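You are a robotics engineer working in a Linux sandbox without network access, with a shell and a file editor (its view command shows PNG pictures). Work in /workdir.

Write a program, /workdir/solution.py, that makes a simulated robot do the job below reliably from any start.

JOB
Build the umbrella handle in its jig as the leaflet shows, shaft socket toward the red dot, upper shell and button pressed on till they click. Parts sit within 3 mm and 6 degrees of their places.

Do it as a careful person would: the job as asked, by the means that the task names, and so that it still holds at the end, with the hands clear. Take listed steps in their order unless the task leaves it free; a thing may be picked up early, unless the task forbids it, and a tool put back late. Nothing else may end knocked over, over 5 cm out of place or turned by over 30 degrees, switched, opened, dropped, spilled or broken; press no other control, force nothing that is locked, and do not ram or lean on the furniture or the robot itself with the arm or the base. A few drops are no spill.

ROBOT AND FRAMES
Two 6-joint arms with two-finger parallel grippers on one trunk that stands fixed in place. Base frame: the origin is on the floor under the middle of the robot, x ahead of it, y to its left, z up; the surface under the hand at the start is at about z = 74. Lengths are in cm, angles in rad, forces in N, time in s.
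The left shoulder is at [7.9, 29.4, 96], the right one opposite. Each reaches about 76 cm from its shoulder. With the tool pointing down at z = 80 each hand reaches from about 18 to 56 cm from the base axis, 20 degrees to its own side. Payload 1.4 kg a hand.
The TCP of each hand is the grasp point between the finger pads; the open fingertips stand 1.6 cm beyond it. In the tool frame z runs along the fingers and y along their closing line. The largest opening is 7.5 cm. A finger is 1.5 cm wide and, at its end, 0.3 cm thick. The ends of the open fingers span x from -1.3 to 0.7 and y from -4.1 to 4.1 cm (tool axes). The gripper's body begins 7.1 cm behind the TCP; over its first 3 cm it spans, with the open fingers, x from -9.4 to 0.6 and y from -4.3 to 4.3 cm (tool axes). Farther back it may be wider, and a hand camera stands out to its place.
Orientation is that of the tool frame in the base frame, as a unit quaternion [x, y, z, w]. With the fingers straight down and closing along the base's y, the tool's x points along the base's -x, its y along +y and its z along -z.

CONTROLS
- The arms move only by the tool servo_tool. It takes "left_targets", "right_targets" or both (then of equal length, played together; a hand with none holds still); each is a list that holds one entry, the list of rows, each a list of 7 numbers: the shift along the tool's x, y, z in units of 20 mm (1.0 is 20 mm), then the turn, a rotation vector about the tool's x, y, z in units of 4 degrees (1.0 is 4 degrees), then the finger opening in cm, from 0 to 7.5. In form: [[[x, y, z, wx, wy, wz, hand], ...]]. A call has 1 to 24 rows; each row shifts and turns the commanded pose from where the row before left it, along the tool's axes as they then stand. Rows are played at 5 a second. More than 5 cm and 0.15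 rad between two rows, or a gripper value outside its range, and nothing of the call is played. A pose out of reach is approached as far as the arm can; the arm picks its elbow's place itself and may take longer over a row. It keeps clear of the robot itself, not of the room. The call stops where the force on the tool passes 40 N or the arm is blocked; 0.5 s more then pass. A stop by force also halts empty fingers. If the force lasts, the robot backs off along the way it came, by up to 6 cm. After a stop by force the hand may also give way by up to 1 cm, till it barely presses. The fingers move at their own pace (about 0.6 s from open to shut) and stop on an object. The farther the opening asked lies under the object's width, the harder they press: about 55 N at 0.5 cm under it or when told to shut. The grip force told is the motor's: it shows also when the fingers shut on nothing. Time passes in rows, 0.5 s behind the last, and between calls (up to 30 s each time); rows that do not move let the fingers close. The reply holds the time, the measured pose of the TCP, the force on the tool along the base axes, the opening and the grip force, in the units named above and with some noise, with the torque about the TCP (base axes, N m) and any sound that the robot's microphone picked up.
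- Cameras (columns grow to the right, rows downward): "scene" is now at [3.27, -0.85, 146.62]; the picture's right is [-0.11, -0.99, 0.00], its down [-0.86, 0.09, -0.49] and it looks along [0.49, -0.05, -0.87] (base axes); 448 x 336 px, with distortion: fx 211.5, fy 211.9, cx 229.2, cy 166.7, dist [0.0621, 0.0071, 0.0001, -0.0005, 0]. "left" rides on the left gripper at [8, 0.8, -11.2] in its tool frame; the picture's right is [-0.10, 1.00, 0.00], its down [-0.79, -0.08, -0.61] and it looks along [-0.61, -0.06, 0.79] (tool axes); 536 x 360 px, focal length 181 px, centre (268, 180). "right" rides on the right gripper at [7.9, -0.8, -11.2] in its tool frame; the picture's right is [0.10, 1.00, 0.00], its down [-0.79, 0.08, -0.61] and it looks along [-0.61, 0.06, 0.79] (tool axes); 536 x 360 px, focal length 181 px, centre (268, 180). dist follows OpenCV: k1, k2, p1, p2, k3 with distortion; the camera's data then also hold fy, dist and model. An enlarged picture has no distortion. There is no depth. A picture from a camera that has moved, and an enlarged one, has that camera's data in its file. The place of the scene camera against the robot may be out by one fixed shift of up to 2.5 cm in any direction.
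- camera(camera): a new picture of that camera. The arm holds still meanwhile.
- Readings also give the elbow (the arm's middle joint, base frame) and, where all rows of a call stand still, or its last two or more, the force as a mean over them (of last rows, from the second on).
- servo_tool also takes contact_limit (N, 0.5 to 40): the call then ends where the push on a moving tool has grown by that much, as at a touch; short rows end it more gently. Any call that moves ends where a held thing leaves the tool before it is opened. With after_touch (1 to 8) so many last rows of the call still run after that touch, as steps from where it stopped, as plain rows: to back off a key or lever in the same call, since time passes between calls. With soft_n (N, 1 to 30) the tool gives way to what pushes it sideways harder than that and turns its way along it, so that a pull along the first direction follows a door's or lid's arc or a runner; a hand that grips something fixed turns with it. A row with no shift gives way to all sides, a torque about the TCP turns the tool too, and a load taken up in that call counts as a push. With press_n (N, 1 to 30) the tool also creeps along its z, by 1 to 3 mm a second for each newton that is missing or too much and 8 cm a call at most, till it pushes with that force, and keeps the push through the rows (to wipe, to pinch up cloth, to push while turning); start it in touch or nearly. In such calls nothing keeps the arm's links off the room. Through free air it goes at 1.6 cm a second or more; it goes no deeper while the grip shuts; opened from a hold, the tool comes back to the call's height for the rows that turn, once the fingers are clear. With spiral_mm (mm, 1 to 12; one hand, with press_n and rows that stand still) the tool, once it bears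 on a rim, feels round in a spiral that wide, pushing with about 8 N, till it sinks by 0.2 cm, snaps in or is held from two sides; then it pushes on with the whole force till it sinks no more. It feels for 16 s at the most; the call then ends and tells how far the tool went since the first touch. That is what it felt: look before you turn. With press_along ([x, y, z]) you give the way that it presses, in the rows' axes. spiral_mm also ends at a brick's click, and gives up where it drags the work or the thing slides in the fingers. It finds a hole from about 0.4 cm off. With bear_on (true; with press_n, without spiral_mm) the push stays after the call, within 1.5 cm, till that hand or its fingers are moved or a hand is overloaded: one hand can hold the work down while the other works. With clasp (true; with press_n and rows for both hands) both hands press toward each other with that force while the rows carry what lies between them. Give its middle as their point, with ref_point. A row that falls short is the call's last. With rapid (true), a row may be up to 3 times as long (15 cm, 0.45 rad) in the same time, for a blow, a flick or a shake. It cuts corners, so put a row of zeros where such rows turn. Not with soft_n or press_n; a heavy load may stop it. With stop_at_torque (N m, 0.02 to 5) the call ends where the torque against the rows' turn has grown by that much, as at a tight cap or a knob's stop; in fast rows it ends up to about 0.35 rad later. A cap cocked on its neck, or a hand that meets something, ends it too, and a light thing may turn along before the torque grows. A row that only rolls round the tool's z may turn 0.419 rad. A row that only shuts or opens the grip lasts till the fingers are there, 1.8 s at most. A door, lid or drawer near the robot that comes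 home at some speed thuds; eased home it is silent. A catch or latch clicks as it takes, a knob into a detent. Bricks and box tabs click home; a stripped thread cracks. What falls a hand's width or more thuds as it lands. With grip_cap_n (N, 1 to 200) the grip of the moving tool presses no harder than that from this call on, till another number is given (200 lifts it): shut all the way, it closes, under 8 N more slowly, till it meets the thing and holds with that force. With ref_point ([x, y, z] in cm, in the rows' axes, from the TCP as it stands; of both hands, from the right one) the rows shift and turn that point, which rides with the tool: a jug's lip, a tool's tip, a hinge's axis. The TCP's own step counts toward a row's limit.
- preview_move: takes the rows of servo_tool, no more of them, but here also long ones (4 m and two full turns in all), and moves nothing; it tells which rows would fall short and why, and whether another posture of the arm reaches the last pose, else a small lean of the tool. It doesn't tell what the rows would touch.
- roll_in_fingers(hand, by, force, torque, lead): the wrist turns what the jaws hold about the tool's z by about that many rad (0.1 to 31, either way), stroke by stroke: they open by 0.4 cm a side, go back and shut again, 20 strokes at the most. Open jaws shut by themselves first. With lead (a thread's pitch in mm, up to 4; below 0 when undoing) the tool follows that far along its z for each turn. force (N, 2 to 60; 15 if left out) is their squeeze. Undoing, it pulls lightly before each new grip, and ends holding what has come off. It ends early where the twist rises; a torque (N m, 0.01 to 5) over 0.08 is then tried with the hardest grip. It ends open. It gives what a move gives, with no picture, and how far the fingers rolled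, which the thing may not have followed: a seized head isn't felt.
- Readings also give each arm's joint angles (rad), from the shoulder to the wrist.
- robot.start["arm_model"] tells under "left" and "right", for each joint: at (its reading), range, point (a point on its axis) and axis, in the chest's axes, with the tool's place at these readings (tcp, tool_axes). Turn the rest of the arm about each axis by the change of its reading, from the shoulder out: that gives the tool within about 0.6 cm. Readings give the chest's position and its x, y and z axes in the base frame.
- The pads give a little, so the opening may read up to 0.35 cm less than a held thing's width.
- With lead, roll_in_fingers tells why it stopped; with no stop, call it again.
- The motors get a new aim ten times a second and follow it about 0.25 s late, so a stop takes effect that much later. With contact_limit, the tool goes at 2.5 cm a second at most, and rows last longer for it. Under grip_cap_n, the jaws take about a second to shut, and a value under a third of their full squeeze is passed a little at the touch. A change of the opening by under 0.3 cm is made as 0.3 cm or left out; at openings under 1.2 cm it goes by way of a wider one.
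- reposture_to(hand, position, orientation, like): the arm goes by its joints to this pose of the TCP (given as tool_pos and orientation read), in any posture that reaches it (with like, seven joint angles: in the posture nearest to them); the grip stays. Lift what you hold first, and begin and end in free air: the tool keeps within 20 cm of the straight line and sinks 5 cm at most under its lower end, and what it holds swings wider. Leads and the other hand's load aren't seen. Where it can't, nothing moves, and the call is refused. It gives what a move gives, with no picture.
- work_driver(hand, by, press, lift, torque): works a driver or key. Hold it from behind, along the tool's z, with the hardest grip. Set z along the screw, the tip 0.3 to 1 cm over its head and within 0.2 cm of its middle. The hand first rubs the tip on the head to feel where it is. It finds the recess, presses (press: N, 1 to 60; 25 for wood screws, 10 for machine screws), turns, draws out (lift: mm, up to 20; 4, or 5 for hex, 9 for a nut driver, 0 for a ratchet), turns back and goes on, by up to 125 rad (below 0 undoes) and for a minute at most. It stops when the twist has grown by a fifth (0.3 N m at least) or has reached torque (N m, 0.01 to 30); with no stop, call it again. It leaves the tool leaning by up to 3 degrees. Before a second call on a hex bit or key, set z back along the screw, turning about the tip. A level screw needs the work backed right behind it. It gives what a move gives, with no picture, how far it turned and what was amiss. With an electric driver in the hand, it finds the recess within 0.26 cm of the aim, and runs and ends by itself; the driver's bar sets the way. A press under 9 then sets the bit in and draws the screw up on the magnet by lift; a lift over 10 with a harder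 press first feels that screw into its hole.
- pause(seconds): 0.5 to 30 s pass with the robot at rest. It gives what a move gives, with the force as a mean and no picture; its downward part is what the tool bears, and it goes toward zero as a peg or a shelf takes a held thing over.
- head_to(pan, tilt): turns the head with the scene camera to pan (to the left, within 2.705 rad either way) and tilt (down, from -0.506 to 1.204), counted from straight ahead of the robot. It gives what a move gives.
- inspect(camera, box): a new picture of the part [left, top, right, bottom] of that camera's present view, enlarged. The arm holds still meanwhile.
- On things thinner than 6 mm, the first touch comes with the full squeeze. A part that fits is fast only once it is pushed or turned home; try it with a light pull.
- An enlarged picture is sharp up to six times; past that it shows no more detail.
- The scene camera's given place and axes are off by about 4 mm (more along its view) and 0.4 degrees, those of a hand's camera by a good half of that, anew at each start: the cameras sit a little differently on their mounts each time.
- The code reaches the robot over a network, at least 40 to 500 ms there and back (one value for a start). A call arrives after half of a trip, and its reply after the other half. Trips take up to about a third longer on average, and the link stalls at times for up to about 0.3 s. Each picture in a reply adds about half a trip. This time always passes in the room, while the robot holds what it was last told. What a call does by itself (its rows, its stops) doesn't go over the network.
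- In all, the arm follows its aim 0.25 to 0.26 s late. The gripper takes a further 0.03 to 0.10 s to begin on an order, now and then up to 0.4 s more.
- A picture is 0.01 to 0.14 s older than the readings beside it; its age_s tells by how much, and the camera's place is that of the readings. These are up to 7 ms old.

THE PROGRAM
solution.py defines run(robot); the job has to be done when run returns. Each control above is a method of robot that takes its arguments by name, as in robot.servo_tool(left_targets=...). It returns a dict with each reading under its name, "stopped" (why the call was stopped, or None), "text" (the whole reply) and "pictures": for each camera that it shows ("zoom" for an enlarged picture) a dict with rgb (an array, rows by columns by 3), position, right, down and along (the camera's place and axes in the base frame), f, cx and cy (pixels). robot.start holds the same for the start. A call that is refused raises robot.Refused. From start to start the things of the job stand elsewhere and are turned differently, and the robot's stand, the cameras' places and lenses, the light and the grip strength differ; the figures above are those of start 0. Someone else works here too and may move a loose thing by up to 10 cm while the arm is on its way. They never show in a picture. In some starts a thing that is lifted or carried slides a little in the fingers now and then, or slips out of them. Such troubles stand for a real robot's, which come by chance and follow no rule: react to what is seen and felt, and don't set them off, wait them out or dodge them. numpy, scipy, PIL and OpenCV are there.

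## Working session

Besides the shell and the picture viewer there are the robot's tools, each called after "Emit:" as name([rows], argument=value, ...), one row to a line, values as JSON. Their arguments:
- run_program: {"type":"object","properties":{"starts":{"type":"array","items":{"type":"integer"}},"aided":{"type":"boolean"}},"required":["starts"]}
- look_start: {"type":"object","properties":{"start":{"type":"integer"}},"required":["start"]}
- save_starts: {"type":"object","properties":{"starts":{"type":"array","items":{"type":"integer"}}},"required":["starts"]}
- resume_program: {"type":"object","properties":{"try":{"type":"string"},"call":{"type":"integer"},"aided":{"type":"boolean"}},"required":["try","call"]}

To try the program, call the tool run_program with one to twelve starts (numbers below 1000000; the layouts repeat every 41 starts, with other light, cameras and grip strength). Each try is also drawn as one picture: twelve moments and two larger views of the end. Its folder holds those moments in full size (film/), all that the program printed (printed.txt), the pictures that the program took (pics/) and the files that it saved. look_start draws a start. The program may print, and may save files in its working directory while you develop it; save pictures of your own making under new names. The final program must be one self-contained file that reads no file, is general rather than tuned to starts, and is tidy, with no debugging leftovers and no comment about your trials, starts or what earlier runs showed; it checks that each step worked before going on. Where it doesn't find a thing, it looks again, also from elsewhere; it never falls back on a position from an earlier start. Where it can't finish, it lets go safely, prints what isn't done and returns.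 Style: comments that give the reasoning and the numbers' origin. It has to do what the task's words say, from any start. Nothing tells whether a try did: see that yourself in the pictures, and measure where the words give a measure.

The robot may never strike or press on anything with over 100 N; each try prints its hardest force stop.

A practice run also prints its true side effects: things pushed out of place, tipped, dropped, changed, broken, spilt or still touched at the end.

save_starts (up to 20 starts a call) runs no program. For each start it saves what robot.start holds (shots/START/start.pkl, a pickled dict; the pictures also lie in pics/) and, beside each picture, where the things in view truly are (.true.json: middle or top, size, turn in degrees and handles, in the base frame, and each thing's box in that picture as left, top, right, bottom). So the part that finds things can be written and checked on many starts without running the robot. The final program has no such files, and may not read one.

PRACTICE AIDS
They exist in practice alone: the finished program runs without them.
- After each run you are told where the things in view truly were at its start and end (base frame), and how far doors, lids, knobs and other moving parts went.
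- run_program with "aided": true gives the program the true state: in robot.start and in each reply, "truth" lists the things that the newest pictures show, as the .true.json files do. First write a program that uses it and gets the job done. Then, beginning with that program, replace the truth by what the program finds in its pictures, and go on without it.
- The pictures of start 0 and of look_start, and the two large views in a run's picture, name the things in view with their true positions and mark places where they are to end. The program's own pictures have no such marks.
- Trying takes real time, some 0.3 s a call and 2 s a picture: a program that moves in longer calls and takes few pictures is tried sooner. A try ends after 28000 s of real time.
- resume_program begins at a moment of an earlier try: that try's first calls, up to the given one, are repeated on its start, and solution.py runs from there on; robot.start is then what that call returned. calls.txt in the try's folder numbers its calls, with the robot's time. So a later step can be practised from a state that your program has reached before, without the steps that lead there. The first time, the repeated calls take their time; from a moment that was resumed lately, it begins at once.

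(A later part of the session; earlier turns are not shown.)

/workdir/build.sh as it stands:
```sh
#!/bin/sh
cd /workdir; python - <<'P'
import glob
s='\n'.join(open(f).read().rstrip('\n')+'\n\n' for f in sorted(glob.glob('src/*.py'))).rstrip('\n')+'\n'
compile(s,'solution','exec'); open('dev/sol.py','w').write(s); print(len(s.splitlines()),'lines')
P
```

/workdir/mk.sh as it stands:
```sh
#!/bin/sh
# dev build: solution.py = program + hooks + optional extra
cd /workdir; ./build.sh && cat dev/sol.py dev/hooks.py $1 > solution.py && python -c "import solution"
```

```bash
cd /workdir; cat src/70_room.py
```

```text
# ----------------------------------------------------------------------------
# The room: where things are, what the cameras say of them, and safe ways
# ----------------------------------------------------------------------------

class Thing(Frame):
    """A part somewhere in the room; it counts once it has been seen."""

    def __init__(self, belief, part):
        super().__init__(belief)
        self.part, self.seen = part, False


def finger_points():
    """Points on a finger's skin, close together near the tip: x, y from the pad, z."""
    points = []
    for z in (1.6, 1.3, 1, 0.6, 0.1, -0.5, -1.1, -2, -3, -4, -5, -6.2):
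        back = np.interp(-z, (-1.6, 2, 6.2), (-0.45, -4, -9.4))
        thick = np.interp(-z, (-1.6, 1.1, 6.5), (0.3, 0.77, 3.0))
        points += itertools.product(np.linspace(0.6, back, 4 if z > 0 else 6), (0, thick), [z])
    return np.array(points)


FINGER_POINTS = finger_points()
# Balls (x, y, z, radius) round the gripper's rail and motor and the camera, with 0.5 cm to spare.
HAND_BALLS = np.array(
    [(x, y, -8.5, 2.3) for x in (-8, -4.4, -0.8) for y in (-3.3, 0, 3.3)]
    + [(-4.4, 0, -12, 3.8), (-4.4, 0, -16.5, 4), (2, 0, -12.5, 1.5), (5, 0, -12.5, 1.5), (8.7, 0, -12.1, 3)])
# The parts boxes are the tallest loose things on the table.
CLUTTER_HEIGHT = 4.3


class Room:
    def __init__(self, robot):
        self.robot, self.belief = robot, Belief()
        self.table = Frame(self.belief, None, shift(z=TABLE), (0, 0, 0.2, 0, 0, 0))
        self.arms = [Arm(robot, self.belief, side) for side in ('left', 'right')]
        # The head's given place may be out by 2.5 cm, its axes by 0.4 degrees.
        self.head = Frame(self.belief, None, camera_pose(robot.start['pictures']['scene']))
        self.scene = Camera(self.head, np.eye(4), np.repeat([1.5, 0.008], 3), 'scene', robot.start)
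        self.things = {part: Thing(self.belief, part)
                       for part in (JIG, LEAFLET, *(step.part for step in STEPS))}
        self.overview = self.free = self.clutter = None

    def other(self, arm):
        return self.arms[arm is self.arms[0]]

    @property
    def level(self):
        return self.table.pose[2, 3]

    def seat_of(self, step):
        return self.things[step.base].pose @ step.seat

    # ---- Seeing

    def bodies(self, camera, skip=None):
        """All known shapes with their poses in a camera's axes."""
        found = [(thing.part, thing.pose) for thing in self.things.values()
                 if thing.seen and thing is not skip]
        found += [(shape, arm.pose @ where) for arm in self.arms for shape, where in arm.fingers()]
        back = inverse(camera.pose)
        return [(shape, back @ where) for shape, where in found]

    def in_front(self, camera, thing, margin=1.0):
        """The bodies that may hide some of thing from camera."""
        middle = apply(inverse(camera.pose) @ thing.pose, thing.part.middle)
        near = []
        for shape, where in self.bodies(camera, thing):
            centre = apply(where, shape.middle)
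            nearest = np.clip(centre @ middle / (middle @ middle), 0, 1) * middle
            if np.linalg.norm(centre - nearest) < shape.radius + thing.part.radius + margin:
                near.append((shape, where))
        return near

    def snap(self, camera, points, margin):
        """An enlarged picture of these points and margin cm round them."""
        box = camera.box(points, margin)
        if box is None:
            return None
        zoom = self.robot.inspect(camera=camera.name, box=box)['pictures']['zoom']
        rgb, centre = zoom['rgb'], (zoom['cx'], zoom['cy'])
        if camera is not self.scene:
            self.balance(camera, Picture(rgb, zoom['f'], centre))
        return Picture((rgb + DARK) / camera.table, zoom['f'], centre)

    def balance(self, camera, raw):
        """Takes the table's colour from where a picture should show nothing else."""
        if self.free is None:
            return
        pixels = np.mgrid[5:raw.size[0]:12, 5:raw.size[1]:12].reshape(2, -1).T
        rays, eye = raw.rays(pixels), camera.pose
        places = apply(eye, rays * (TABLE - eye[2, 3]) / np.minimum(rays @ eye[2, :3], -0.01)[:, None])
        bare = TableView.lookup(self.free, places) > 0.7
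        for shape, where in self.bodies(camera):
            back = inverse(where)
            bare &= np.isinf(shape.first_hit(back[:3, 3], rays @ back[:3, :3].T))
        if bare.sum() > 60:
            camera.table = commonest_colour(raw.colours[pixels[bare, 1], pixels[bare, 0]])

    def observe(self, camera, picture, thing, least=0.6):
        """Looks for thing where it is expected, and believes the fit if it is a good one."""
        if picture is None:
            return False
        expected, covariance = self.belief.expect(camera, thing)
        fit = search_near(picture, thing.part, expected, covariance, self.in_front(camera, thing))
        off = between(expected, fit.pose)
        # 40 is far more than chance gives to six errors, each in its standard deviations.
        good = fit.support >= least and fit.colour > 0.25 and off @ np.linalg.solve(covariance, off) < 40
        if good:
            self.belief.accept(camera, thing, fit)
        return good

    def look(self, camera, thing, least=0.6):
        """Takes a picture just large enough for thing, and observes it."""
        doubt = np.sqrt(np.linalg.eigvalsh(self.belief.expect(camera, thing)[1][:3, :3])[-1])
        picture = self.snap(camera, apply(thing.pose, thing.part.corners), 0.4 + 2.5 * doubt)
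        return self.observe(camera, picture, thing, least)

    def calibrate(self, arm):
        """Finds how the camera sits on the hand from the fingers' outline at three openings."""
        views = []
        for opening in (1.5, 4.5, arm.OPEN):
            arm.grip(opening)
            tips = [(0, side * opening / 2, z) for side in (1, -1) for z in (1.6, -1.5)]
            picture = self.snap(arm.camera, apply(arm.pose, tips), 1.2)
            views += [(picture, shape, where, ()) for shape, where in arm.fingers()]
        expected, covariance = self.belief.expect(arm.camera, arm)
        fit = Fit(views, expected, expected, covariance, (30, 22, 15, 10, 6, 4, 3, 2))
        if fit.support > 0.7:
            self.belief.accept(arm.camera, arm, fit)
            arm.calibrated = True

    def lay_down(self, thing, where, doubt):
        """Believes that thing lies on the table about there, within doubt cm."""
        local = inverse(self.table.pose) @ where
        thing.seen = True
        thing.restart(self.table, local, np.zeros(6))
        self.let_slide(thing, doubt, doubt / thing.part.radius)

    def let_slide(self, thing, doubt, twist):
        """Allows that thing has moved on its level by about doubt cm and twist rad."""
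        back = adjoint(pose(thing.pose[:3, :3].T))
        spread = back @ np.diag([doubt, doubt, 0.01, 0.003, 0.003, min(twist, 0.2)])
        self.belief.covariance[thing.slot, thing.slot] += spread @ spread.T

    def find(self, camera, picture, part, least=0.75):
        """Searches all the table in a picture for part, where no other thing is known to be."""
        thing = self.things[part]
        view = TableView(picture, camera.pose, self.level)
        rests = [shift(z=JIG_PLATE if part is JIG else 0)]
        allowed = np.ones(view.bare.shape)
        for other in self.things.values():
            if other.seen and other is not thing:
                allowed *= view.distance_to(other.part, other.pose) > 0.3
        score, where, rest = view.search(part, rests, allowed)
        if score < least:
            return False
        # Its distance is better told by the table that it lies on than by its size.
        middle, eye = apply(where, part.middle), view.camera[:3, 3]
        height = view.level + apply(rest, part.middle)[2]
        middle = eye + (middle - eye) * (height - eye[2]) / (middle[2] - eye[2])
        level = turn(z=yaw_of(where @ inverse(rest))) @ rest
        self.lay_down(thing, shift(*(middle - level[:3, :3] @ part.middle)) @ pose(level[:3, :3]), 3.0)
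        if part is JIG:
            thing.loosen((0, 0, 0.1, 0, 0, 0))
        expected, covariance = self.belief.expect(camera, thing)
        self.belief.accept(camera, thing, fit_part(picture, part, inverse(view.camera) @ where,
                                                   expected, covariance))
        return True

    def take_overview(self):
        """The table round where the head looks, stitched from twelve enlargements."""
        corners = itertools.product((-105, -35, 35), (-92, -44, 4, 52))
        boxes = [np.tile(self.scene.centre + corner, 2) + (0, 0, 80, 60) for corner in corners]
        tiles = [self.robot.inspect(camera='scene', box=[int(v) for v in box])['pictures']['zoom']
                 for box in boxes]
        self.head.local = camera_pose(tiles[0])
        rgb, f, centre = stitch(tiles)
        u, v = centre.astype(int)
        self.scene.table = commonest_colour(rgb[v - 120:v + 200:4, u - 200:u + 250:4])
        self.overview = Picture((rgb + DARK) / self.scene.table, f, centre)

    def find_leaflet(self):
        """The leaflet stands behind the jig, 7 to 13 cm from its middle."""
        leaflet = self.things[LEAFLET]
        self.lay_down(leaflet, self.things[JIG].pose @ shift(4, 10, -JIG_PLATE), 0)
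        leaflet.loosen((4, 3, 0.7, 0.02, 0.01, 0.04))
        if not self.observe(self.scene, self.overview, leaflet):
            leaflet.local = leaflet.local @ shift(y=-3)

    def chart(self):
        """Maps, in cm, how far each place is from what is not bare table, and from clutter."""
        view = TableView(self.overview, self.scene.pose, self.level)
        _, labels = cv2.connectedComponents(
            cv2.morphologyEx(np.uint8(view.bare > 0.7), cv2.MORPH_OPEN, np.ones((5, 5), np.uint8)))
        jig = view.distance_to(JIG, self.things[JIG].pose) < 4
        table = labels == np.bincount(labels[jig & (labels > 0)], minlength=2).argmax()
        self.free = cv2.distanceTransform(np.uint8(table), cv2.DIST_L2, 5) * view.CELL
        # A box is coloured at its foot and its top; that takes off its slant in the picture.
        solid = [cv2.morphologyEx(np.uint8(view.lay_out(self.overview.colourful(), height) > 0.5),
                                  cv2.MORPH_CLOSE, np.ones((25, 25), np.uint8)) for height in (0.3, 3.8)]
        # Parts are too small or too low to leave 3 cm square of it.
        clutter = cv2.morphologyEx(solid[0] & solid[1] & ~table, cv2.MORPH_OPEN, np.ones((15, 15), np.uint8))
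        for part in (LOWER, UPPER, LEAFLET):
            clutter &= view.distance_to(part, self.things[part].pose) > 2
        self.clutter = cv2.distanceTransform(1 - clutter, cv2.DIST_L2, 5) * view.CELL

    # ---- Keeping clear

    def balls(self, arm, joints, openings, held=None):
        """Balls round an arm in each posture: centres and radii. held: (part, pose in hand)."""
        tools, points, _ = arm.chain.forward(joints + arm.offsets())
        wide = np.broadcast_to(openings, len(joints))[:, None, None] * (0, 0.5, 0)
        local = [(FINGER_POINTS + wide) * (1, side, 1) for side in (1, -1)]
        local.append(np.broadcast_to(HAND_BALLS[:, :3], (len(joints), len(HAND_BALLS), 3)))
        radii = [np.zeros(2 * len(FINGER_POINTS)), HAND_BALLS[:, 3]]
        if held:
            skin = apply(held[1], held[0].point[::max(1, len(held[0].point) // 60)])
            local.append(np.broadcast_to(skin, (len(joints), *skin.shape)))
            radii.append(np.zeros(len(skin)))
        centres = [np.concatenate(local, 1) @ tools[:, :3, :3].transpose(0, 2, 1) + tools[:, None, :3, 3]]
        for start, end, count in ((1, 2, 6), (2, 3, 7), (3, 4, 2)):
            parts = np.linspace(0, 1, count)[:, None]
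            centres.append(points[:, None, start] * (1 - parts) + points[:, None, end] * parts)
            radii.append(np.full(len(parts), 4.5))
        return np.concatenate(centres, 1), np.concatenate(radii)

    def clearance(self, arm, joints, openings, held=None, skip=(), mind_other=True):
        """For each posture, the least gap between the arm and anything, up to 3 cm."""
        centres, radii = self.balls(arm, joints, openings, held)
        points = centres.reshape(-1, 3)
        heights = points[:, 2] - self.level
        # Fingertips are meant to come close to the table.
        gaps = heights + 0.4
        if self.clutter is not None:
            gaps = np.minimum(gaps, np.maximum(TableView.lookup(self.clutter, points), heights - CLUTTER_HEIGHT))
        reach = np.tile(radii, len(joints)) + 3
        for thing in self.things.values():
            if thing.seen and thing not in skip and thing is not arm.held:
                local = apply(inverse(thing.pose), points)
                near = np.maximum(thing.part.low - local, local - thing.part.high).max(1) < reach
                if near.any():
                    gaps[near] = np.minimum(gaps[near], thing.part.depth(local[near]))
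        gaps = gaps.reshape(len(joints), -1) - radii
        if mind_other:
            other = self.other(arm)
            theirs, their_radii = self.balls(other, other.joints[None], other.gap)
            mine, some = (np.flatnonzero((r > 0) | (np.arange(len(r)) % 12 == 0)) for r in (radii, their_radii))
            apart = np.linalg.norm(centres[:, mine, None] - theirs[0, some], axis=3) - their_radii[some]
            # The robot's own guard wants some room between the arms, too.
            gaps[:, mine] = np.minimum(gaps[:, mine], apart.min(2) - radii[mine] - 3)
        return np.minimum(gaps.min(1), 3)

    def route(self, arm, end, level):
        """Postures on a way up to a level of the TCP, across and down to the end posture."""
        ends = np.array([arm.joints, end])
        tops = arm.chain.forward(ends)[0]
        tops[:, 2, 3] = np.maximum(tops[:, 2, 3], level)
        top_joints = arm.chain.solve(tops, ends)[0]
        corners = [ends[0], *top_joints, ends[1]]
        # 16 cm a second with an empty hand, half of that with a part.
        pace = 1.6 if arm.held else 3.2
        legs = []
        for start, stop in zip(corners, corners[1:]):
            length = np.linalg.norm((stop - start) * (50, 45, 30, 20, 20, 14))
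            if length < 0.05:
                continue
            count = int(1.5 * length / pace) + 2
            parts = (np.arange(count) + 1) / count
            parts = (parts ** 2 * (3 - 2 * parts))[:, None]
            joints = start * (1 - parts) + stop * parts
            tools = arm.chain.forward(joints)[0]
            heights = arm.chain.forward(np.array([start, stop]))[0][:, 2, 3]
            tools[:, 2, 3] = heights[0] + parts[:, 0] * (heights[1] - heights[0])
            legs.append(arm.chain.solve(tools, joints)[0])
        return np.vstack([arm.joints, *legs])

    def travel(self, arm, goal, end=None):
        """Takes the hand to goal by the lowest clear way; a part that slips then falls least."""
        if end is None:
            end, reached = (each[0] for each in arm.solve(goal[None]))
            if not reached:
                raise Trouble(f'the {arm.side} arm does not reach there')
        held = arm.held and (arm.held.part, arm.held.local)
        for level in TABLE + np.array([0, 3.5, 5, 7, 10, 14, 19, 25, 31]):
            joints = self.route(arm, end, level)
            gaps = self.clearance(arm, joints, arm.gap, held)
            # The hand strays by about 1 cm while it moves; the ends are as near as they are.
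            tools = arm.chain.forward(joints)[0]
            from_ends = [np.linalg.norm(tools[:, :3, 3] - tools[i, :3, 3], axis=1) for i in (0, -1)]
            wanted = np.minimum(gaps[0] + 0.2 * from_ends[0], gaps[-1] + 0.2 * from_ends[1]) - 0.3
            if np.all(gaps >= np.minimum(wanted, 1.3 if held else 2.0)):
                last = arm.as_read(goal, end)
                arm.play([*tools[1:-1], last, last, last, last])
                return
        if np.abs(self.other(arm).joints - self.parking(self.other(arm))[1]).max() < 0.2:
            raise Trouble(f'no clear way for the {arm.side} arm')
        self.park(self.other(arm))
        self.travel(arm, goal, end)

    @staticmethod
    def parking(arm):
        """A pose and posture drawn in beside the shoulder, out of the head's view of the table."""
        bearing = 1.2 * np.sign(arm.chain.foot[1])
        goal = shift(*arm.chain.foot, TABLE + 27) @ turn(z=bearing) @ shift(23) @ turn(y=np.pi)
        return goal, arm.solve(goal[None])[0][0]

    def park(self, arm):
        goal, joints = self.parking(arm)
        if np.abs(arm.joints - joints).max() > 0.1:
            self.travel(arm, goal, joints)

    def viewpoints(self, arm, target, distance, elevations):
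        """Reachable, clear hand poses whose camera looks at target past the fingers.

        Returns their poses, postures, costs and lines of sight.
        """
        goals, sights = [], []
        for bearing, elevation, roll in itertools.product(
                np.radians(np.arange(0, 360, 15)), np.radians(elevations), np.radians([0, 45, -45, 90, -90])):
            axes = turn(z=bearing) @ turn(y=np.pi / 2 + elevation) @ turn(z=roll)
            # The line of sight lies 10 degrees off the tool's z, which keeps the fingers out of it.
            goals.append(shift(*target) @ axes @ shift(z=-distance) @ turn(y=0.17) @ shift(*-arm.camera.local[:3, 3]))
            sights.append(axes[:3, 2])
        goals, sights = np.array(goals), np.array(sights)
        joints, reached = arm.solve(goals)
        goals, sights, joints = goals[reached], sights[reached], joints[reached]
        gaps = self.clearance(arm, joints, arm.OPEN) if len(joints) else np.zeros(0)
        costs = arm.chain.strain(joints) + 0.2 * joints[:, arm.chain.ROLL] ** 2 + 3 - gaps
        clear = gaps > 1.5
        return goals[clear], joints[clear], costs[clear], sights[clear]
```

```bash
cd /workdir; cat src/75_plans.py src/80_job.py
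```

```text
# ----------------------------------------------------------------------------
# Plans: which arm takes a part and how, and whether it needs a stop on the way
# ----------------------------------------------------------------------------

# How much wider than a part the fingers open to take it, and at least to let it go.
PICK_SPARE, RELEASE_SPARE = 1.4, 0.5
# The gripper's body meets the table when it leans beyond -25 degrees, its camera beyond 48.
PITCHES = np.radians(np.arange(-20, 46, 5))
# In the planner's costs, 1 is a mild drawback and 10 is barely possible.
STOP_COST = 5


class Hold:
    """An arm's hand on a part: its pose, the pinch's middle and the way out, in the part's frame."""

    def __init__(self, cost, arm, hand, centre, width, back, grip=None):
        self.cost, self.arm, self.hand = cost, arm, hand
        self.centre, self.width, self.back, self.grip = centre, width, back, grip


def repeats_of(part):
    """The turns about z that leave a part looking the same."""
    count = part.turns or 24
    return np.array([turn(z=2 * np.pi * i / count) for i in range(count)])


def sight_cost(step, hold):
    """How badly the hand's camera would see the part go in: hidden shell, or a flat view."""
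    hand, camera = step.seat @ hold.hand, hold.arm.camera.local[:3, 3]
    points = apply(inverse(hand), LOWER.point[::20])
    hits = [shape.first_hit(camera - Y * side * hold.width / 2, points - camera)
            for side, shape in FINGERS.items()]
    # Distance is what a camera tells worst; from above, that error does no harm.
    flat = np.linalg.norm(unit(hand[:3, :3] @ camera)[:2])
    return 4 * np.mean(np.min(hits, 0) < 1) + 4 * flat ** 2


def finger_skin(hands, openings):
    """Points on both fingers for each of these hand poses."""
    wide = np.broadcast_to(openings, len(hands))[:, None, None] * Y / 2
    points = np.concatenate([(FINGER_POINTS + wide) * (1, side, 1) for side in (1, -1)], 1)
    return points @ hands[:, :3, :3].transpose(0, 2, 1) + hands[:, None, :3, 3]


def headroom(hands, openings):
    """The z of the lowest point of the fingers and the hand's body for each hand pose."""
    balls = hands[:, 2, :3] @ HAND_BALLS[:, :3].T + hands[:, 2, 3:] - HAND_BALLS[:, 3] + 0.3
    return np.minimum(finger_skin(hands, openings)[..., 2].min(1), balls.min(1))


def least_lean(part, hand, width):
    """The part's pose on a table, as upright as this hand on it allows, and its lean in rad.

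    Let go at up to 25 degrees, even the block still falls on its foot: it tips at 35.
    """
    for lean in np.radians([0, 8, 16, 25]):
        turns = np.array([turn(*lean * np.array([x, y, 0])) for x, y in circle(0, 0, 1, 16)])
        turns[:, 2, 3] = -(turns[:, 2, :3] @ part.corners.T).min(1)
        room = headroom(turns @ hand, width + RELEASE_SPARE)
        if room.max() > 0.1:
            return turns[room.argmax()], lean
    return None, np.inf


class Planner:
    def __init__(self, room):
        self.room, self.chance = room, np.random.default_rng(0)

    def rate(self, arm, hands, openings, skip):
        """The cost of each hand pose; infinite if it cannot be had."""
        joints, reached = arm.solve(hands)
        costs = np.full(len(hands), np.inf)
        if reached.any():
            reached[reached] = arm.solve(raised(hands[reached], 3.0), joints[reached])[1]
        if reached.any():
            openings = np.broadcast_to(openings, len(hands))[reached]
            gaps = self.room.clearance(arm, joints[reached], openings, skip=skip, mind_other=False)
            costs[reached] = np.where(gaps > 0.03, arm.chain.strain(joints[reached])
                                      + 8 * np.maximum(0, 0.6 - gaps), np.inf)
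        return costs

    def holds(self, step, where, placing):
        """For each arm, grip, side and pitch, the best hold on the part at where."""
        repeats, found = repeats_of(step.part), []
        flips = (0, np.pi) if step.part.turns == 1 else (0,)
        for arm, grip in itertools.product(self.room.arms, step.grips):
            kinds = list(itertools.product(flips, PITCHES))
            hands = np.array([repeats @ grip.hand(*kind) for kind in kinds])
            costs = self.rate(arm, raised(where @ hands.reshape(-1, 4, 4), grip.lift * placing),
                              grip.width + (RELEASE_SPARE if placing else PICK_SPARE),
                              [self.room.things[step.part]]).reshape(len(kinds), -1)
            for (_, pitch), row, choices in zip(kinds, costs, hands):
                # Leaning by 15 degrees sets the pads squarest on a part.
                found.append(Hold(row.min() + 2 * (pitch - 0.26) ** 2, arm, choices[row.argmin()],
                                  (grip.x, 0, step.part.middle[2]), grip.width, Z, grip))
        return found

    def loose_holds(self, arm, thing, count=16000):
        """Holds that will do to fetch a far, leaning or tumbled part, found by random trial."""
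        part, chance = thing.part, self.chance
        picks = chance.integers(len(PINCHES[part]), size=count)
        centres, lines, widths = (np.array(column)[picks] for column in zip(*PINCHES[part]))
        # Half of the trials point away from the shoulder, as the arm reaches farthest so.
        bearing = np.arctan2(*(thing.pose[:2, 3] - arm.chain.foot)[::-1])
        bearing = bearing + chance.normal(size=count) * chance.choice([0.25, 1.5], count)
        lean = 1.15 * chance.random(count) ** 0.7
        along = np.c_[np.sin(lean) * np.cos(bearing), np.sin(lean) * np.sin(bearing), -np.cos(lean)]
        along = along @ thing.pose[:3, :3]
        closing = (lines + chance.normal(0, 0.1, (count, 3))) * chance.choice([1, -1], (count, 1))
        across = unit(np.cross(closing, along))
        closing = np.cross(along, across)
        askew = np.arccos(np.abs(np.sum(closing * lines, 1)).clip(0, 1))
        # The spot of the pad that meets the pinch, and how far that is from the pad's rim.
        pad_x, pad_z = chance.uniform(-0.5, 0.4, count), chance.uniform(0.8, 1.4, count)
        margin = np.min([0.6 - pad_x, 1.6 - pad_z, 0.7 * (pad_x - pad_z + 2.06)], 0)
        hands = np.tile(np.eye(4), (count, 1, 1))
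        hands[:, :3] = np.stack([across, closing, along,
                                 centres - pad_x[:, None] * across - pad_z[:, None] * along], 2)
        costs = 1 + 12 * askew + 12 * np.maximum(0, 0.5 - margin)
        good = np.flatnonzero((askew < 0.5) & (margin > 0.19))
        good = good[headroom(thing.pose @ hands[good], widths[good] + PICK_SPARE) > self.room.level + 0.12]
        costs[good] += self.rate(arm, thing.pose @ hands[good], widths[good] + PICK_SPARE, [thing])
        found = []
        for i in good[np.argsort(costs[good])[:300]]:
            # The open fingers must pass the part, and the pinch be the first that they close on.
            coming = finger_skin(hands[i] @ np.array([shift(z=-back) for back in (0, 0.7, 1.5, 3)]),
                                 widths[i] + PICK_SPARE)
            shut = finger_skin(hands[i][None], widths[i] + 0.2 + 2 * askew[i])
            if part.depth(coming.reshape(-1, 3)).min() > 0.15 and part.depth(shut[0]).min() > 0:
                cost = costs[i] + 6 * least_lean(part, hands[i], widths[i])[1]
                found.append(Hold(cost, arm, hands[i], centres[i], widths[i], -along[i]))
        return found

    def best_stop(self, step, hold, hand, onward):
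        """Where to set the part down from this hand on it, for one of the onward holds to take it up.

        Returns the cost and the part's pose there.
        """
        room, part, thing = self.room, step.part, self.room.things[step.part]
        stance, lean = least_lean(part, hand, hold.width)
        places = TableView.GRID[::20, ::20].reshape(-1, 2)
        places = places[TableView.lookup(room.free, places) > part.radius + 1]
        for other in room.things.values():
            if other.seen and other is not thing:
                places = places[TableView.lookup(TableView.distance_to(other.part, other.pose), places)
                                > part.radius + 1.5]
        if np.isinf(lean) or not len(places):
            return np.inf, None
        detours = sum(np.linalg.norm(places - each.pose[:2, 3], axis=1) for each in (thing, room.things[JIG]))
        spots = np.array([shift(*places[i], room.level) @ turn(z=yaw) for i in np.argsort(detours)[:60]
                          for yaw in np.radians(np.arange(0, 360, 20))])
        costs = self.rate(hold.arm, spots @ stance @ hand, hold.width + PICK_SPARE, [thing])
        later = np.min([each.cost + self.rate(each.arm, spots @ each.hand, each.width + PICK_SPARE, [thing])
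                        for each in onward], 0)
        # It can be taken up by any of its like sides.
        later = later.reshape(len(spots) // 18, part.turns or 18, -1)
        costs += np.broadcast_to(later.min(1, keepdims=True), later.shape).ravel()
        costs += 0.02 * np.repeat(np.sort(detours)[:60], 18)
        return costs.min(), spots[costs.argmin()] @ stance

    def seating_holds(self, step):
        holds = self.holds(step, self.room.seat_of(step), True)
        for hold in holds:
            hold.cost += sight_cost(step, hold)
        return holds

    @staticmethod
    def best_few(holds):
        """The cheapest hold for each arm, width and side of the part; three at the most."""
        kinds = {}
        for hold in sorted(holds, key=lambda hold: hold.cost):
            if np.isfinite(hold.cost):
                kinds.setdefault((hold.arm, hold.width, hold.hand[0, 0] + hold.hand[1, 0] > 0), hold)
        return list(kinds.values())[:3]

    def plan(self, step):
        """The hold to take the part with, and the holds to go on with if it needs a stop."""
        thing = self.room.things[step.part]
        picks, places = self.holds(step, thing.pose, False), self.seating_holds(step)
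        pick, place = min(zip(picks, places), key=lambda pair: pair[0].cost + pair[1].cost)
        best, onward = (pick.cost + place.cost, pick, None), self.best_few(places)
        if min(hold.cost for hold in picks) > 5:
            picks += [hold for arm in self.room.arms for hold in self.loose_holds(arm, thing)]
        for hold in self.best_few(picks) if onward else ():
            if hold.cost + STOP_COST + onward[0].cost < best[0]:
                cost = hold.cost + STOP_COST + self.best_stop(step, hold, hold.hand, onward)[0]
                best = min(best, (cost, hold, onward), key=lambda option: option[0])
        if np.isinf(best[0]):
            raise Trouble(f'no way to take the {step.part.name} to its place')
        return best[1:]
# ----------------------------------------------------------------------------
# The job
# ----------------------------------------------------------------------------

GRIP_FORCE = 40
# Where to aim when a part has come to rest on a rim: along and across the
# camera's line of sight, which is the less certain way, about the play apart.
PECKS = [(0, 0), (0.1, 0), (-0.1, 0), (0.2, 0), (-0.2, 0), (0, 0.1), (0, -0.1)]


class Job:
    def __init__(self, robot):
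        self.room = Room(robot)
        self.arms, self.things = self.room.arms, self.room.things
        self.planner = Planner(self.room)

    # ---- Finding the things

    def survey(self):
        room = self.room
        for arm in self.arms:
            room.calibrate(arm)
        for arm in self.arms:
            room.park(arm)
        room.take_overview()
        if not room.find(room.scene, room.overview, JIG):
            raise Trouble('the jig is not in sight')
        room.find_leaflet()
        for part in (LOWER, UPPER, BUTTON, EYE, BLOCK, CATCH, SOCKET, SPRING):
            room.find(room.scene, room.overview, part)
        room.chart()
        for arm in self.arms:
            self.learn_arm(arm)
            room.park(arm)
        room.chart()

    def learn_arm(self, arm):
        """Looks at the jig from three sides, which tells the errors of the joints and the head."""
        room, jig = self.room, self.things[JIG]
        used = np.zeros((0, 6))
        for distance, elevations in ((30, (60, 75)), (25, (55, 70)), (23, (45, 60))):
            goals, joints, costs, _ = room.viewpoints(arm, jig.pose[:3, 3], distance, elevations)
            if not len(goals):
                continue
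            for old in used:
                costs = costs + 2 * np.exp(-np.linalg.norm(joints - old, axis=1))
            best = costs.argmin()
            room.travel(arm, goals[best], joints[best])
            used = np.vstack([used, joints[best]])
            room.look(arm.camera, jig)

    def search(self, part, arm):
        room, thing = self.room, self.things[part]
        around = thing.pose[:3, 3] + np.c_[circle(0, 0, 10, 8), np.zeros(8)]
        thing.seen = False
        picture = room.snap(arm.camera, around, part.radius)
        if picture is not None and room.find(arm.camera, picture, part):
            return
        for each in self.arms:
            room.park(each)
        room.take_overview()
        if not room.find(room.scene, room.overview, part):
            raise Trouble(f'the {part.name} is not in sight')
        room.chart()

    # ---- Handling

    def pick(self, thing, hold):
        room, arm, name = self.room, hold.arm, thing.part.name

        def goal(back=0.0):
            return thing.pose @ shift(*back * hold.back) @ hold.hand

        room.park(room.other(arm))
        room.travel(arm, goal(4.0))
        arm.grip(hold.width + PICK_SPARE)
        room.let_slide(thing, 0.2, 0.05)
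        for back in (2.0, 0.2):
            if not room.look(arm.camera, thing, 0.65):
                raise Trouble(f'the {name} is not where it was')
            arm.move(goal(back), pace=0.5)
        for _ in range(5):
            room.look(arm.camera, thing)
            miss = (goal() - arm.pose)[:3, 3]
            if np.all(np.abs(miss) < (0.13, 0.13, 0.08)):
                break
            arm.glide(shift(*0.8 * miss) @ arm.aim)
        arm.grip(max(hold.width - 1.0, 0), grip_cap_n=GRIP_FORCE)
        if not -0.4 < arm.gap - hold.width < (0.2 if hold.grip else 0.9):
            raise Trouble(f'the fingers did not close on the {name}')
        thing.hand_over(arm)
        arm.held = thing
        # The jaws have drawn it to their middle and may have turned it.
        thing.local = shift(y=-apply(thing.local, hold.centre)[1]) @ thing.local
        thing.loosen(np.repeat((0.05, 0.03) if hold.grip else (0.15, 0.15), 3))
        arm.rise(1.5)
        self.check_hold(arm)

    def check_hold(self, arm):
        """Measures how the part sits in the fingers; it may have slid since the last look."""
        for doubt in (0.02, 0.15, 0.3):
            arm.held.loosen(np.repeat((doubt, 0.7 * doubt), 3))
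            if self.room.look(arm.camera, arm.held, 0.68):
                return
        raise Trouble(f'the {arm.held.part.name} does not show in the fingers')

    def let_go(self, arm, width):
        """Opens the fingers as wide as there is room for, and lifts the hand off."""
        openings = width + np.array([RELEASE_SPARE, 0.8, 1.1, PICK_SPARE])
        gaps = self.room.clearance(arm, np.tile(arm.joints, (4, 1)), openings, mind_other=False)
        arm.grip(openings[np.flatnonzero(gaps >= min(gaps[0], 0.15))[-1]])
        arm.held = None
        arm.rise(3.0)

    def set_down(self, step, hold, onward):
        """Puts the part on bare table, where one of the onward holds can take it."""
        room, arm, thing = self.room, hold.arm, self.things[step.part]
        cost, spot = self.planner.best_stop(step, hold, inverse(thing.local), onward)
        if np.isinf(cost):
            raise Trouble(f'no place to set the {step.part.name} down')
        room.travel(arm, raised(spot, 1.5) @ inverse(thing.local))
        self.check_hold(arm)
        stance = least_lean(step.part, inverse(thing.local), hold.width)[0]
        upright = shift(*spot[:2, 3], room.level) @ turn(z=yaw_of(spot))
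        if stance is not None:
            spot = upright @ stance
        arm.move(raised(spot, 0.7) @ inverse(thing.local), pace=0.5)
        self.lower(arm, lambda: raised(spot, -0.15) @ inverse(thing.local), 0.4)
        upright[:2, 3] = thing.pose[:2, 3]
        self.let_go(arm, hold.width)
        room.lay_down(thing, upright, 0.3)

    def watch(self, arm, step):
        """Measures the step's part against its base, both in one picture."""
        room, thing, base = self.room, self.things[step.part], self.things[step.base]
        points = np.vstack([apply(each.pose, each.part.corners) for each in (thing, self.things[LOWER])])
        picture = room.snap(arm.camera, points, 0.4)
        return room.observe(arm.camera, picture, base, 0.5) & room.observe(arm.camera, picture, thing)

    def seating(self, step, hold):
        """The part's turn and the height to let go at that suit how it sits in the fingers."""
        thing = self.things[step.part]
        options = list(itertools.product(repeats_of(step.part), (0, 0.1, 0.2, 0.3)))
        hands = np.array([self.room.seat_of(step) @ shift(z=hold.grip.lift + more) @ repeat @ inverse(thing.local)
                          for repeat, more in options])
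        costs = self.planner.rate(hold.arm, hands, hold.width + RELEASE_SPARE, [thing])
        costs += [10 * more for _, more in options]
        if np.isinf(costs.min()):
            raise Trouble(f'the {step.part.name} sits too badly in the fingers')
        repeat, more = options[costs.argmin()]
        return repeat, hold.grip.lift + more

    def place(self, step, hold):
        room, arm, thing, base = self.room, hold.arm, self.things[step.part], self.things[step.base]

        def goal(height, aside=np.zeros(2)):
            return shift(*aside) @ room.seat_of(step) @ shift(z=height) @ repeat @ inverse(thing.local)

        repeat, lift = self.seating(step, hold)
        room.travel(arm, goal(step.entry + 1.6))
        self.check_hold(arm)
        repeat, lift = self.seating(step, hold)
        room.look(arm.camera, self.things[JIG])
        sight = turn(z=np.arctan2(*(thing.pose - arm.camera.pose)[1::-1, 3]))[:2, :2]
        for peck in PECKS:
            self.watch(arm, step)
            arm.move(goal(step.entry + 0.55, sight @ peck), pace=0.4)
            if self.lower(arm, lambda: goal(lift, sight @ peck), step.entry - lift,
                          lambda: self.watch(arm, step), sight):
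                break
            # The touch may have moved the part in the fingers, and the shell in its play.
            arm.rise(0.9)
            self.check_hold(arm)
            if step.base is not JIG:
                room.let_slide(self.things[LOWER], 0.05, 0.01)
        else:
            raise Trouble(f'the {step.part.name} does not go in')
        self.watch(arm, step)
        if step.clicks:
            self.press(arm)
        self.let_go(arm, hold.width)
        thing.restart(base, step.seat @ repeat, (0.08, 0.08, 0.15, 0.04, 0.04, 0.04))
        room.look(arm.camera, self.things[JIG])
        self.watch(arm, step)

    def lower(self, arm, goal, entry, watch=None, sight=None):
        """Lowers the hand onto goal() in short steps; false if something holds it up.

        From entry cm over the goal on, the part may touch what it has to pass.
        """
        lags, waits = [(arm.reading - arm.aim)[2, 3]], 0
        for _ in range(40):
            if watch and (arm.pose - goal())[2, 3] > entry:
                watch()
            miss, twist = (goal() - arm.pose)[:3, 3], rot_vector(arm.pose[:3, :3].T @ goal()[:3, :3])
            above, lag = -miss[2] - entry, (arm.reading - arm.aim)[:3, 3]
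            if miss[2] > -0.08:
                return True
            if above > 0.05:
                lags.append(lag[2])
            # Each millimetre of lag beyond that in free air is a push of about 0.5 N.
            elif lag[2] > np.median(lags) + (0.45 if above > -0.35 else 0.8):
                if miss[2] > -0.25 or sight is None:
                    return miss[2] > -0.25
                if not self.sweep(arm, sight):
                    return False
                sight = None
                continue
            aside = 0.6 * miss[:2]
            # Against a wall the aim would run away, and the part would bind.
            aside[(np.abs(lag[:2]) > 0.5) & (aside * lag[:2] < 0)] = 0
            waiting = 0 < above < 0.3 and np.linalg.norm(miss[:2]) > 0.08 and waits < 4
            waits += waiting
            down = 0.0 if waiting else min(0.22 if above > -0.35 else 0.3, 0.05 - miss[2])
            arm.glide(shift(*aside, -down) @ arm.aim @ turn(*0.4 * twist * (above > 0)), rest=2)
        return False

    @staticmethod
    def sweep(arm, sight):
        """Rubs the part lightly over the rim that it rests on; true if it sinks in.

        The aim swings by up to 7 mm, of which the soft arm passes on about half.
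        """
        height, middle = arm.reading[2, 3], raised(arm.aim, 0.25)
        for size in (0.45, 0.7):
            angles = np.arange(1, 19) * 2 * np.pi / 9
            asides = size * np.c_[np.sin(angles), 0.6 * np.sin(1.5 * angles)] @ sight.T
            arm.play([shift(*aside) @ middle for aside in asides] + [middle] * 2)
            if arm.reading[2, 3] < height - 0.2:
                return True
        return False

    def press(self, arm):
        down = -arm.pose[2, :3]
        for force in (8, 16, 24, 30):
            reply = arm.play([arm.aim] * 10, press_n=force, press_along=[float(v) for v in down])
            if 'click' in reply['text']:
                return True

    def install(self, step):
        thing = self.things[step.part]
        for attempt in range(5):
            hold, onward = self.planner.plan(step)
            try:
                self.pick(thing, hold)
            except Trouble:
                hold.arm.grip(hold.width + PICK_SPARE)
                hold.arm.rise(3.0)
                self.search(step.part, hold.arm)
                continue
            if onward:
                self.set_down(step, hold, onward)
            else:
                return self.place(step, hold)


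def run(robot):
    job = Job(robot)
    job.survey()
    for step in STEPS:
        job.install(step)
```

```bash
cd /workdir; cat dev/hooks.py dev/p1.py dev/p3.py dev/mock.py dev/util.py
```

```text
# ======================= DEBUG HOOKS (development only) =======================
import sys as _sys, time as _time, traceback as _tb, pickle as _pk, os as _os
np.set_printoptions(precision=3, suppress=True, linewidth=220)
_LOG = open('log.txt', 'w')
_S = dict(n=0, calls=0, clock=0.0, truth={}, reply=None, img=0)
_os.makedirs('ov', exist_ok=True)
def _log(*a):
    print(f"[{_S['calls']:4d} {_S['clock']:7.1f}]", *a, file=_LOG); _LOG.flush()
class _Proxy:
    def __init__(s, r): s._r = r; s.start = r.start; s.Refused = r.Refused
    def __getattr__(s, name):
        f = getattr(s._r, name)
        def g(**k):
            rep = f(**k); _S['calls'] += 1; _S['reply'] = rep
            _S['clock'] = rep.get('clock', _S['clock'])
            if rep.get('truth'):
                tr = rep['truth']
                _S['truth'].update(tr if isinstance(tr, dict) else {t['name']: t for t in tr})
            if name != 'inspect':
                opt = {a: b for a, b in k.items() if 'targets' not in a}
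                side = 'left' if 'left_targets' in k else 'right'
                extra = [l for l in rep['text'].splitlines() if any(w in l.lower() for w in ('sound', 'click', 'thud', 'stop', 'short', 'slid', 'left the', 'heard', 'crack'))]
                if opt or rep['stopped'] or extra or _S.get('verbose'):
                    _log('   ', name, side, opt, 'STOP' if rep['stopped'] else '', rep['stopped'] or '', extra, 'pos', rep.get(side + '_tool_pos'), 'F', rep.get(side + '_mean force', rep.get(side + '_ft_force')), 'gap', rep.get(side + '_finger_gap'), rep.get(side + '_gripper_force'))
            return rep
        return g
def _bgr(pic, g=180): return np.ascontiguousarray(np.clip(pic.colours * np.array([1.05, 1, .82]) * g, 0, 255).astype(np.uint8)[:, :, ::-1])
def _crop(pic, shape, T, T0, others=(), size=360, txt='', pad=1.35):
    c = pic.project(apply(T, shape.middle)); r = pad * shape.radius * pic.f / T[2, 3] + 6; s = size / (2 * r)
    A = np.array([[s, 0, size / 2 - s * c[0]], [0, s, size / 2 - s * c[1]]]); im = cv2.warpAffine(_bgr(pic), A, (size, size), flags=cv2.INTER_CUBIC)
    e = Edges(pic, shape, T, others)
    for (u, v), o in zip(e.pixels * s + A[:, 2], e.outline): cv2.circle(im, (int(round(u)), int(round(v))), 1 if size > 500 else 0, (0, 255, 0) if o else (255, 0, 255), -1)
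    for i, t in enumerate(txt.split('\n')): cv2.putText(im, t, (2, 12 + 14 * i), 0, 0.42, (0, 255, 255), 1)
    return im
def _truth(part):
    for n, t in _S['truth'].items():
        if part.name in n: return t
def _terr(thing):
    t = _truth(thing.part)
    if not t: return ''
    c = apply(thing.pose, thing.part.corners); m = (c.min(0) + c.max(0)) / 2
    return f"est-true {m - t['centre']}"
_search_near = search_near
def search_near(picture, part, expected, covariance, others=()):
    fit = _search_near(picture, part, expected, covariance, others); _S['fit'] = (fit, expected, covariance, others); return fit
_observe = Room.observe
def _obs(self, camera, picture, thing, *a, **k):
    _S['fit'] = None
    good = _observe(self, camera, picture, thing, *a, **k)
    if _S['fit'] is None:
        _log('observe', camera.name, thing.part.name, 'no picture'); return good
    fit, exp, cov, others = _S['fit']; off = between(exp, fit.pose); _S['img'] += 1
    m = off @ np.linalg.solve(cov, off)
    _log(f"#{_S['img']:03d} {camera.name:5s} {thing.part.name:12s} {'ok ' if good else 'BAD'} sup {fit.support:.2f} col {fit.colour:.2f} share {fit.share:.2f} chi {m:5.1f} d {fit.pose[2,3]:.0f} off {off[:3]} {np.degrees(off[3:]).round(1)}", _terr(thing) if _S.get('terr') else '')
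    name = f"ov/{_S['img']:03d}"
    cv2.imwrite(name + '.jpg', _crop(picture, thing.part, fit.pose, exp, others, txt=f"#{_S['img']} {camera.name} {thing.part.name} {'ok' if good else 'BAD'}\nsup {fit.support:.2f} col {fit.colour:.2f} chi {m:.0f}"), [1, 92])
    names = {id(v): k for k, v in globals().items() if isinstance(v, Shape)}; names.update({id(v): k for k, v in FINGERS.items()})
    _pk.dump(dict(col=np.float16(picture.colours), f=picture.f, c=picture.centre, part=names[id(thing.part)], exp=exp, cov=cov, fit=fit.pose, cam=camera.pose, camname=camera.name, good=good,
                  others=[(names[id(s)], w) for s, w in others], truth=dict(_S['truth'])), open(name + '.pkl', 'wb'))
    return good
Room.observe = _obs
_watch = Job.watch
def _wt(self, arm, step):
    r = _watch(self, arm, step); T = inverse(self.room.seat_of(step)) @ self.things[step.part].pose
    _log('   watch', r, 'rel', T[:3, 3], np.degrees(rot_vector(T[:3, :3])).round(1)); return r
Job.watch = _wt
def _wrap(cls, name, show=lambda *a, **k: ''):
    f = getattr(cls, name, None)
    if f is None: return
    def g(*a, **k):
        _log('>>', name, show(*a, **k)); t0 = _time.process_time()
        try: r = f(*a, **k)
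        except Trouble as e:
            _log('<< TROUBLE in', name, e); raise
        if isinstance(r, (bool, np.bool_)): _log('<<', name, r)
        return r
    setattr(cls, name, g)
def _desc(*a, **k):
    out = []
    for x in a[1:]:
        if isinstance(x, Step): out.append(x.part.name)
        elif isinstance(x, Part): out.append(x.name)
        elif isinstance(x, Thing): out.append(x.part.name)
        elif isinstance(x, Arm): out.append(x.side)
        elif isinstance(x, Camera): out.append(x.name)
        elif isinstance(x, Hold): out.append(f'{x.arm.side} w{x.width} {"grip" if x.grip else "LOOSE"} pitch {np.degrees(np.arctan2(-x.hand[2,0],-x.hand[2,2])):.0f} cost {x.cost:.1f}')
        elif isinstance(x, np.ndarray) and x.shape == (4, 4): out.append(str(x[:3, 3].round(1)))
    return ' '.join(out)
for _c, _ns in ((Room, 'calibrate travel find take_overview'), (Planner, 'plan'), (Job, ' '.join(n for n in vars(Job) if not n.startswith('_') and not n.startswith('rate') and n not in ('seat_of', 'steer', 'watch', 'sweep', 'seating', 'check_hold') and callable(getattr(Job, n))))):
    for _n in _ns.split(): _wrap(_c, _n, _desc)
_sweep = Job.sweep
def _sw(arm, sight):
    z = arm.reading[2, 3]; r = _sweep(arm, sight); _log('   sweep', r, round(arm.reading[2, 3] - z, 2)); return r
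Job.sweep = staticmethod(_sw)
_glide = Arm.glide
def _gl(self, aim, *a, **k):
    r = _glide(self, aim, *a, **k); rep = _S['reply']
    d = (self.reading - self.aim)[:3, 3]; job = _S.get('job'); rel = ''
    if self.held and job:
        st = [s for s in STEPS if s.part is self.held.part][0]; T = inverse(job.room.seat_of(st)) @ self.held.pose
        if np.linalg.norm(T[:3, 3]) < 6: rel = f'rel {T[:3,3]} {np.degrees(rot_vector(T[:3,:3])).round(1)}'
    _log(' gl', self.side[0], self.pose[:3, 3].round(2), 'r-a', d.round(2), 'dq', np.int32((self.joints - self.chain.solve(self.aim[None], self.joints)[0][0]) * 1e3), 'F', rep.get(self.side + '_mean force'), 'gap', self.gap, rel)
    return r
Arm.glide = _gl
_init = Job.__init__
def _ini(self, *a): _init(self, *a); _S['job'] = self
Job.__init__ = _ini
def _named():
    d = {k: v for k, v in globals().items() if isinstance(v, (Shape, type)) and not k.startswith('_') and k != 'Rotation'}
    d.update({f'F{k}': v for k, v in FINGERS.items()}); d.update({f'S{i}': v for i, v in enumerate(STEPS)})
    d.update({f'G{i}_{j}': g for i, v in enumerate(STEPS) for j, g in enumerate(v.grips)})
    d['robot'] = _S['proxy']; return d
def _checkpoint(job, tag):
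    ids = {id(v): k for k, v in _named().items()}
    class P(_pk.Pickler):
        def persistent_id(s, o): return ids.get(id(o))
    if job.room.overview is not None: job.room.overview.cache = {}
    with open(f"ck_{tag}_{_S['calls']}.pkl", 'wb') as f: P(f).dump((job, _S['calls'], _S['img']))
    _log('CHECKPOINT', tag, _S['calls'])
def _restore(path):
    d = _named()
    class U(_pk.Unpickler):
        def persistent_load(s, k): return d[k]
    job, _S['calls'], _S['img'] = U(open(path, 'rb')).load(); _S['job'] = job; return job
_install = Job.install
def _inst(self, step):
    _checkpoint(self, STEPS.index(step)); return _install(self, step)
Job.install = _inst
_run = run
def run(robot):
    t0 = _time.time()
    _S['proxy'] = _Proxy(robot)
    try: globals().get('_custom', _run)(_S['proxy'])
    except Exception as e:
        _log(_tb.format_exc()); print('EXC', repr(e)[:200])
    print('calls', _S['calls'], 'clock', round(_S['clock']), 'real', round(_time.time() - t0), 'cpu', round(_time.process_time()))
from t import *
from util import truth,start
import types
def world(s):
    job=Job(types.SimpleNamespace(start=start(s))); room=job.room; T=truth(s)
    for p in PARTS8:
        t=tget(T,p)
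        if t: room.lay_down(room.things[p],tpose(t)@shift(*-p.middle[:2]),0.1)
    t=tget(T,LEAFLET)
    if t: room.lay_down(room.things[LEAFLET],shift(*t['centre'][:2],74)@turn(z=np.radians(t['yaw']))@shift(y=-9.65),0.1)
    d=np.full(TableView.GRID.shape[:2],99.)
    for n,t in T.items():
        if 'parts box' in n: d=np.minimum(d,TableView.distance_to(Shape([box(-5.5,5.5,-2.6,2.6,0,4)],2),tpose(t)))
    room.clutter=d
    return job
if __name__=='__main__':
  for s in range(40):
    job=world(s); out=[]
    for st in STEPS:
        th=job.things[st.part]
        if not th.seen: continue
        best=[]
        for dy in (0,15,30):
            H=[Hold(g,f+np.radians(y),p) for g in st.grips for f in ((0,np.pi) if st.part.turns==1 else (0,)) for y in {dy,-dy} for p in np.radians(np.arange(-20,46,5))]
            best.append(min((job.rate_holds(a,st,H,th.pose,False)[0]+[h.cost/2 for h in H]).min() for a in job.arms))
            if best[0]<2.5: break
        if best[0]>=2.5: out.append(f"{st.part.name} {th.pose[:2,3].round()} d{min(np.linalg.norm(th.pose[:2,3]-a.chain.foot) for a in job.arms):.0f} {np.round(best,1)}")
    if out: print(s,'; '.join(out))
from p1 import *
for s,p in ((5,BLOCK),(9,UPPER),(17,BLOCK),(17,CATCH),(22,UPPER),(25,BUTTON),(28,EYE),(32,UPPER),(34,EYE),(37,SOCKET),(39,UPPER)):
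    job=world(s); th=job.things[p]; t0=time.time()
    H=sorted([h for a in job.arms for h in job.planner.loose_holds(a,th) if np.isfinite(h.cost)],key=lambda h:h.cost)
    if not H: print(s,p.name,'none'); continue
    h=H[0]; W=th.pose@h.hand
    print(s,p.name,len(H),f'cost {h.cost:.1f} {h.arm.side} w{h.width} c{h.centre} lean {np.degrees(np.arccos(-W[2,2])):.0f} bank {np.degrees(np.arcsin(W[2,1])):.0f} pad',apply(inverse(h.hand),h.centre),'elbow',h.arm.solve(W[None])[0][0,2].round(2),round(time.time()-t0,1))
from t import *
import types
class Mock:
    """Offline stand-in: replays a recorded survey, with perfect arms."""
    def __init__(s,D): s.D=D; s.start=D['start']
def offline(f):
    D=pickle.load(open(f,'rb')); job=Job(Mock(D)); room=job.room
    room.overview,room.head.local,_=mosaic(D)
    assert room.find(room.scene,room.overview,JIG); room.find_leaflet()
    ok=[room.find(room.scene,room.overview,p) for p in (LOWER,UPPER,BUTTON,EYE,BLOCK,CATCH,SOCKET,SPRING)]
    room.chart(); return job,D,ok
if __name__=='__main__':
  ims=[]
  for f in sorted(glob.glob('../runs/0[01][90]_*/log.pkl')):
    t0=time.time(); job,D,ok=offline(f); t1=time.time(); room=job.room; out=[]
    for st in STEPS:
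        th=job.things[st.part]; c,arm,h,r=job.plan(st); out.append(f'{arm.side[0]}{c:.1f}@{np.degrees(np.arccos(-h.hand[2,2])):.0f}')
        th.restart(job.things[st.base],st.seat,np.zeros(6))
    print(f[17:-8],all(ok),round(job.things[JIG].pose[2,3],2),room.scene.local[:3,3],*out,round(t1-t0),round(time.time()-t1))
    ims.append(np.uint8(np.dstack([np.clip(room.free*40,0,255),np.clip(room.free*40,0,255),255*(room.clutter==0)]))[::-1,::-1])
  mont(ims,'/workdir/tmp/a.png',4,0.45)
import json,pickle,cv2,numpy as np
KEYS={'lower':'lower shell','upper':'upper shell','socket':'socket','spring':'spring','catch':'catch','block':'lock block','eye':'strap eye','button':'button'}
def truth(s):
    T={}
    for c in ['scene','left','right']:
        for t in json.load(open(f'/workdir/shots/{s}/pics/000_{c}.true.json'))['things']: T[t['name']]=t
    return T
def start(s): return pickle.load(open(f'/workdir/shots/{s}/start.pkl','rb'))
```

```bash
cd /workdir; ./mk.sh; cat dev/t.py; ls runs | tail -5
```

```text
1873 lines
import sys,glob,pickle,time,os
sys.path.insert(0,'/workdir'); from mont import mont
from sol import *
np.set_printoptions(precision=3, suppress=True, linewidth=200)
PARTS8=[LOWER,SOCKET,EYE,BLOCK,SPRING,CATCH,UPPER,BUTTON]
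def campose(p):
    U,_,V=np.linalg.svd(np.c_[p['right'],p['down'],p['along']]); return pose(U@V,p['position'])
def tpose(t): return shift(*t['centre'][:2],t['foot_top_z'][0])@turn(z=np.radians(t['yaw']))
def tget(truth,part):
    for n,t in truth.items():
        if part.name in n: return t
def bgr(pic,g=180): return np.ascontiguousarray(np.clip(pic.colours*np.array([1.05,1,.82])*g,0,255).astype(np.uint8)[:,:,::-1])
def crop(pic,shape,T,others=(),size=300,txt='',pad=1.25):
    c=pic.project(apply(T,shape.middle)); r=pad*shape.radius*pic.f/T[2,3]; s=size/(2*r)
    A=np.array([[s,0,size/2-s*c[0]],[0,s,size/2-s*c[1]]]); im=cv2.warpAffine(bgr(pic),A,(size,size),flags=cv2.INTER_CUBIC)
    e=Edges(pic,shape,T,others)
    for (u,v),o in zip(e.pixels*s+A[:,2],e.outline): cv2.circle(im,(int(round(u)),int(round(v))),0,(0,255,0) if o else (255,0,255),-1)
    cv2.putText(im,txt,(2,12),0,0.42,(0,255,255),1); return im
def mosaic(D):
    tiles=[l['pic'] for l in D['log'] if l['tag']=='tile']; rgb,f,c=stitch(tiles); i=c.astype(int)
    tab=commonest_colour(rgb[i[1]-120:i[1]+200:4,i[0]-200:i[0]+250:4])
    return Picture((rgb+DARK)/tab,f,c),campose(tiles[0]),tab
019_start6
020_start0
020_start6
021_start0
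021_start6
```

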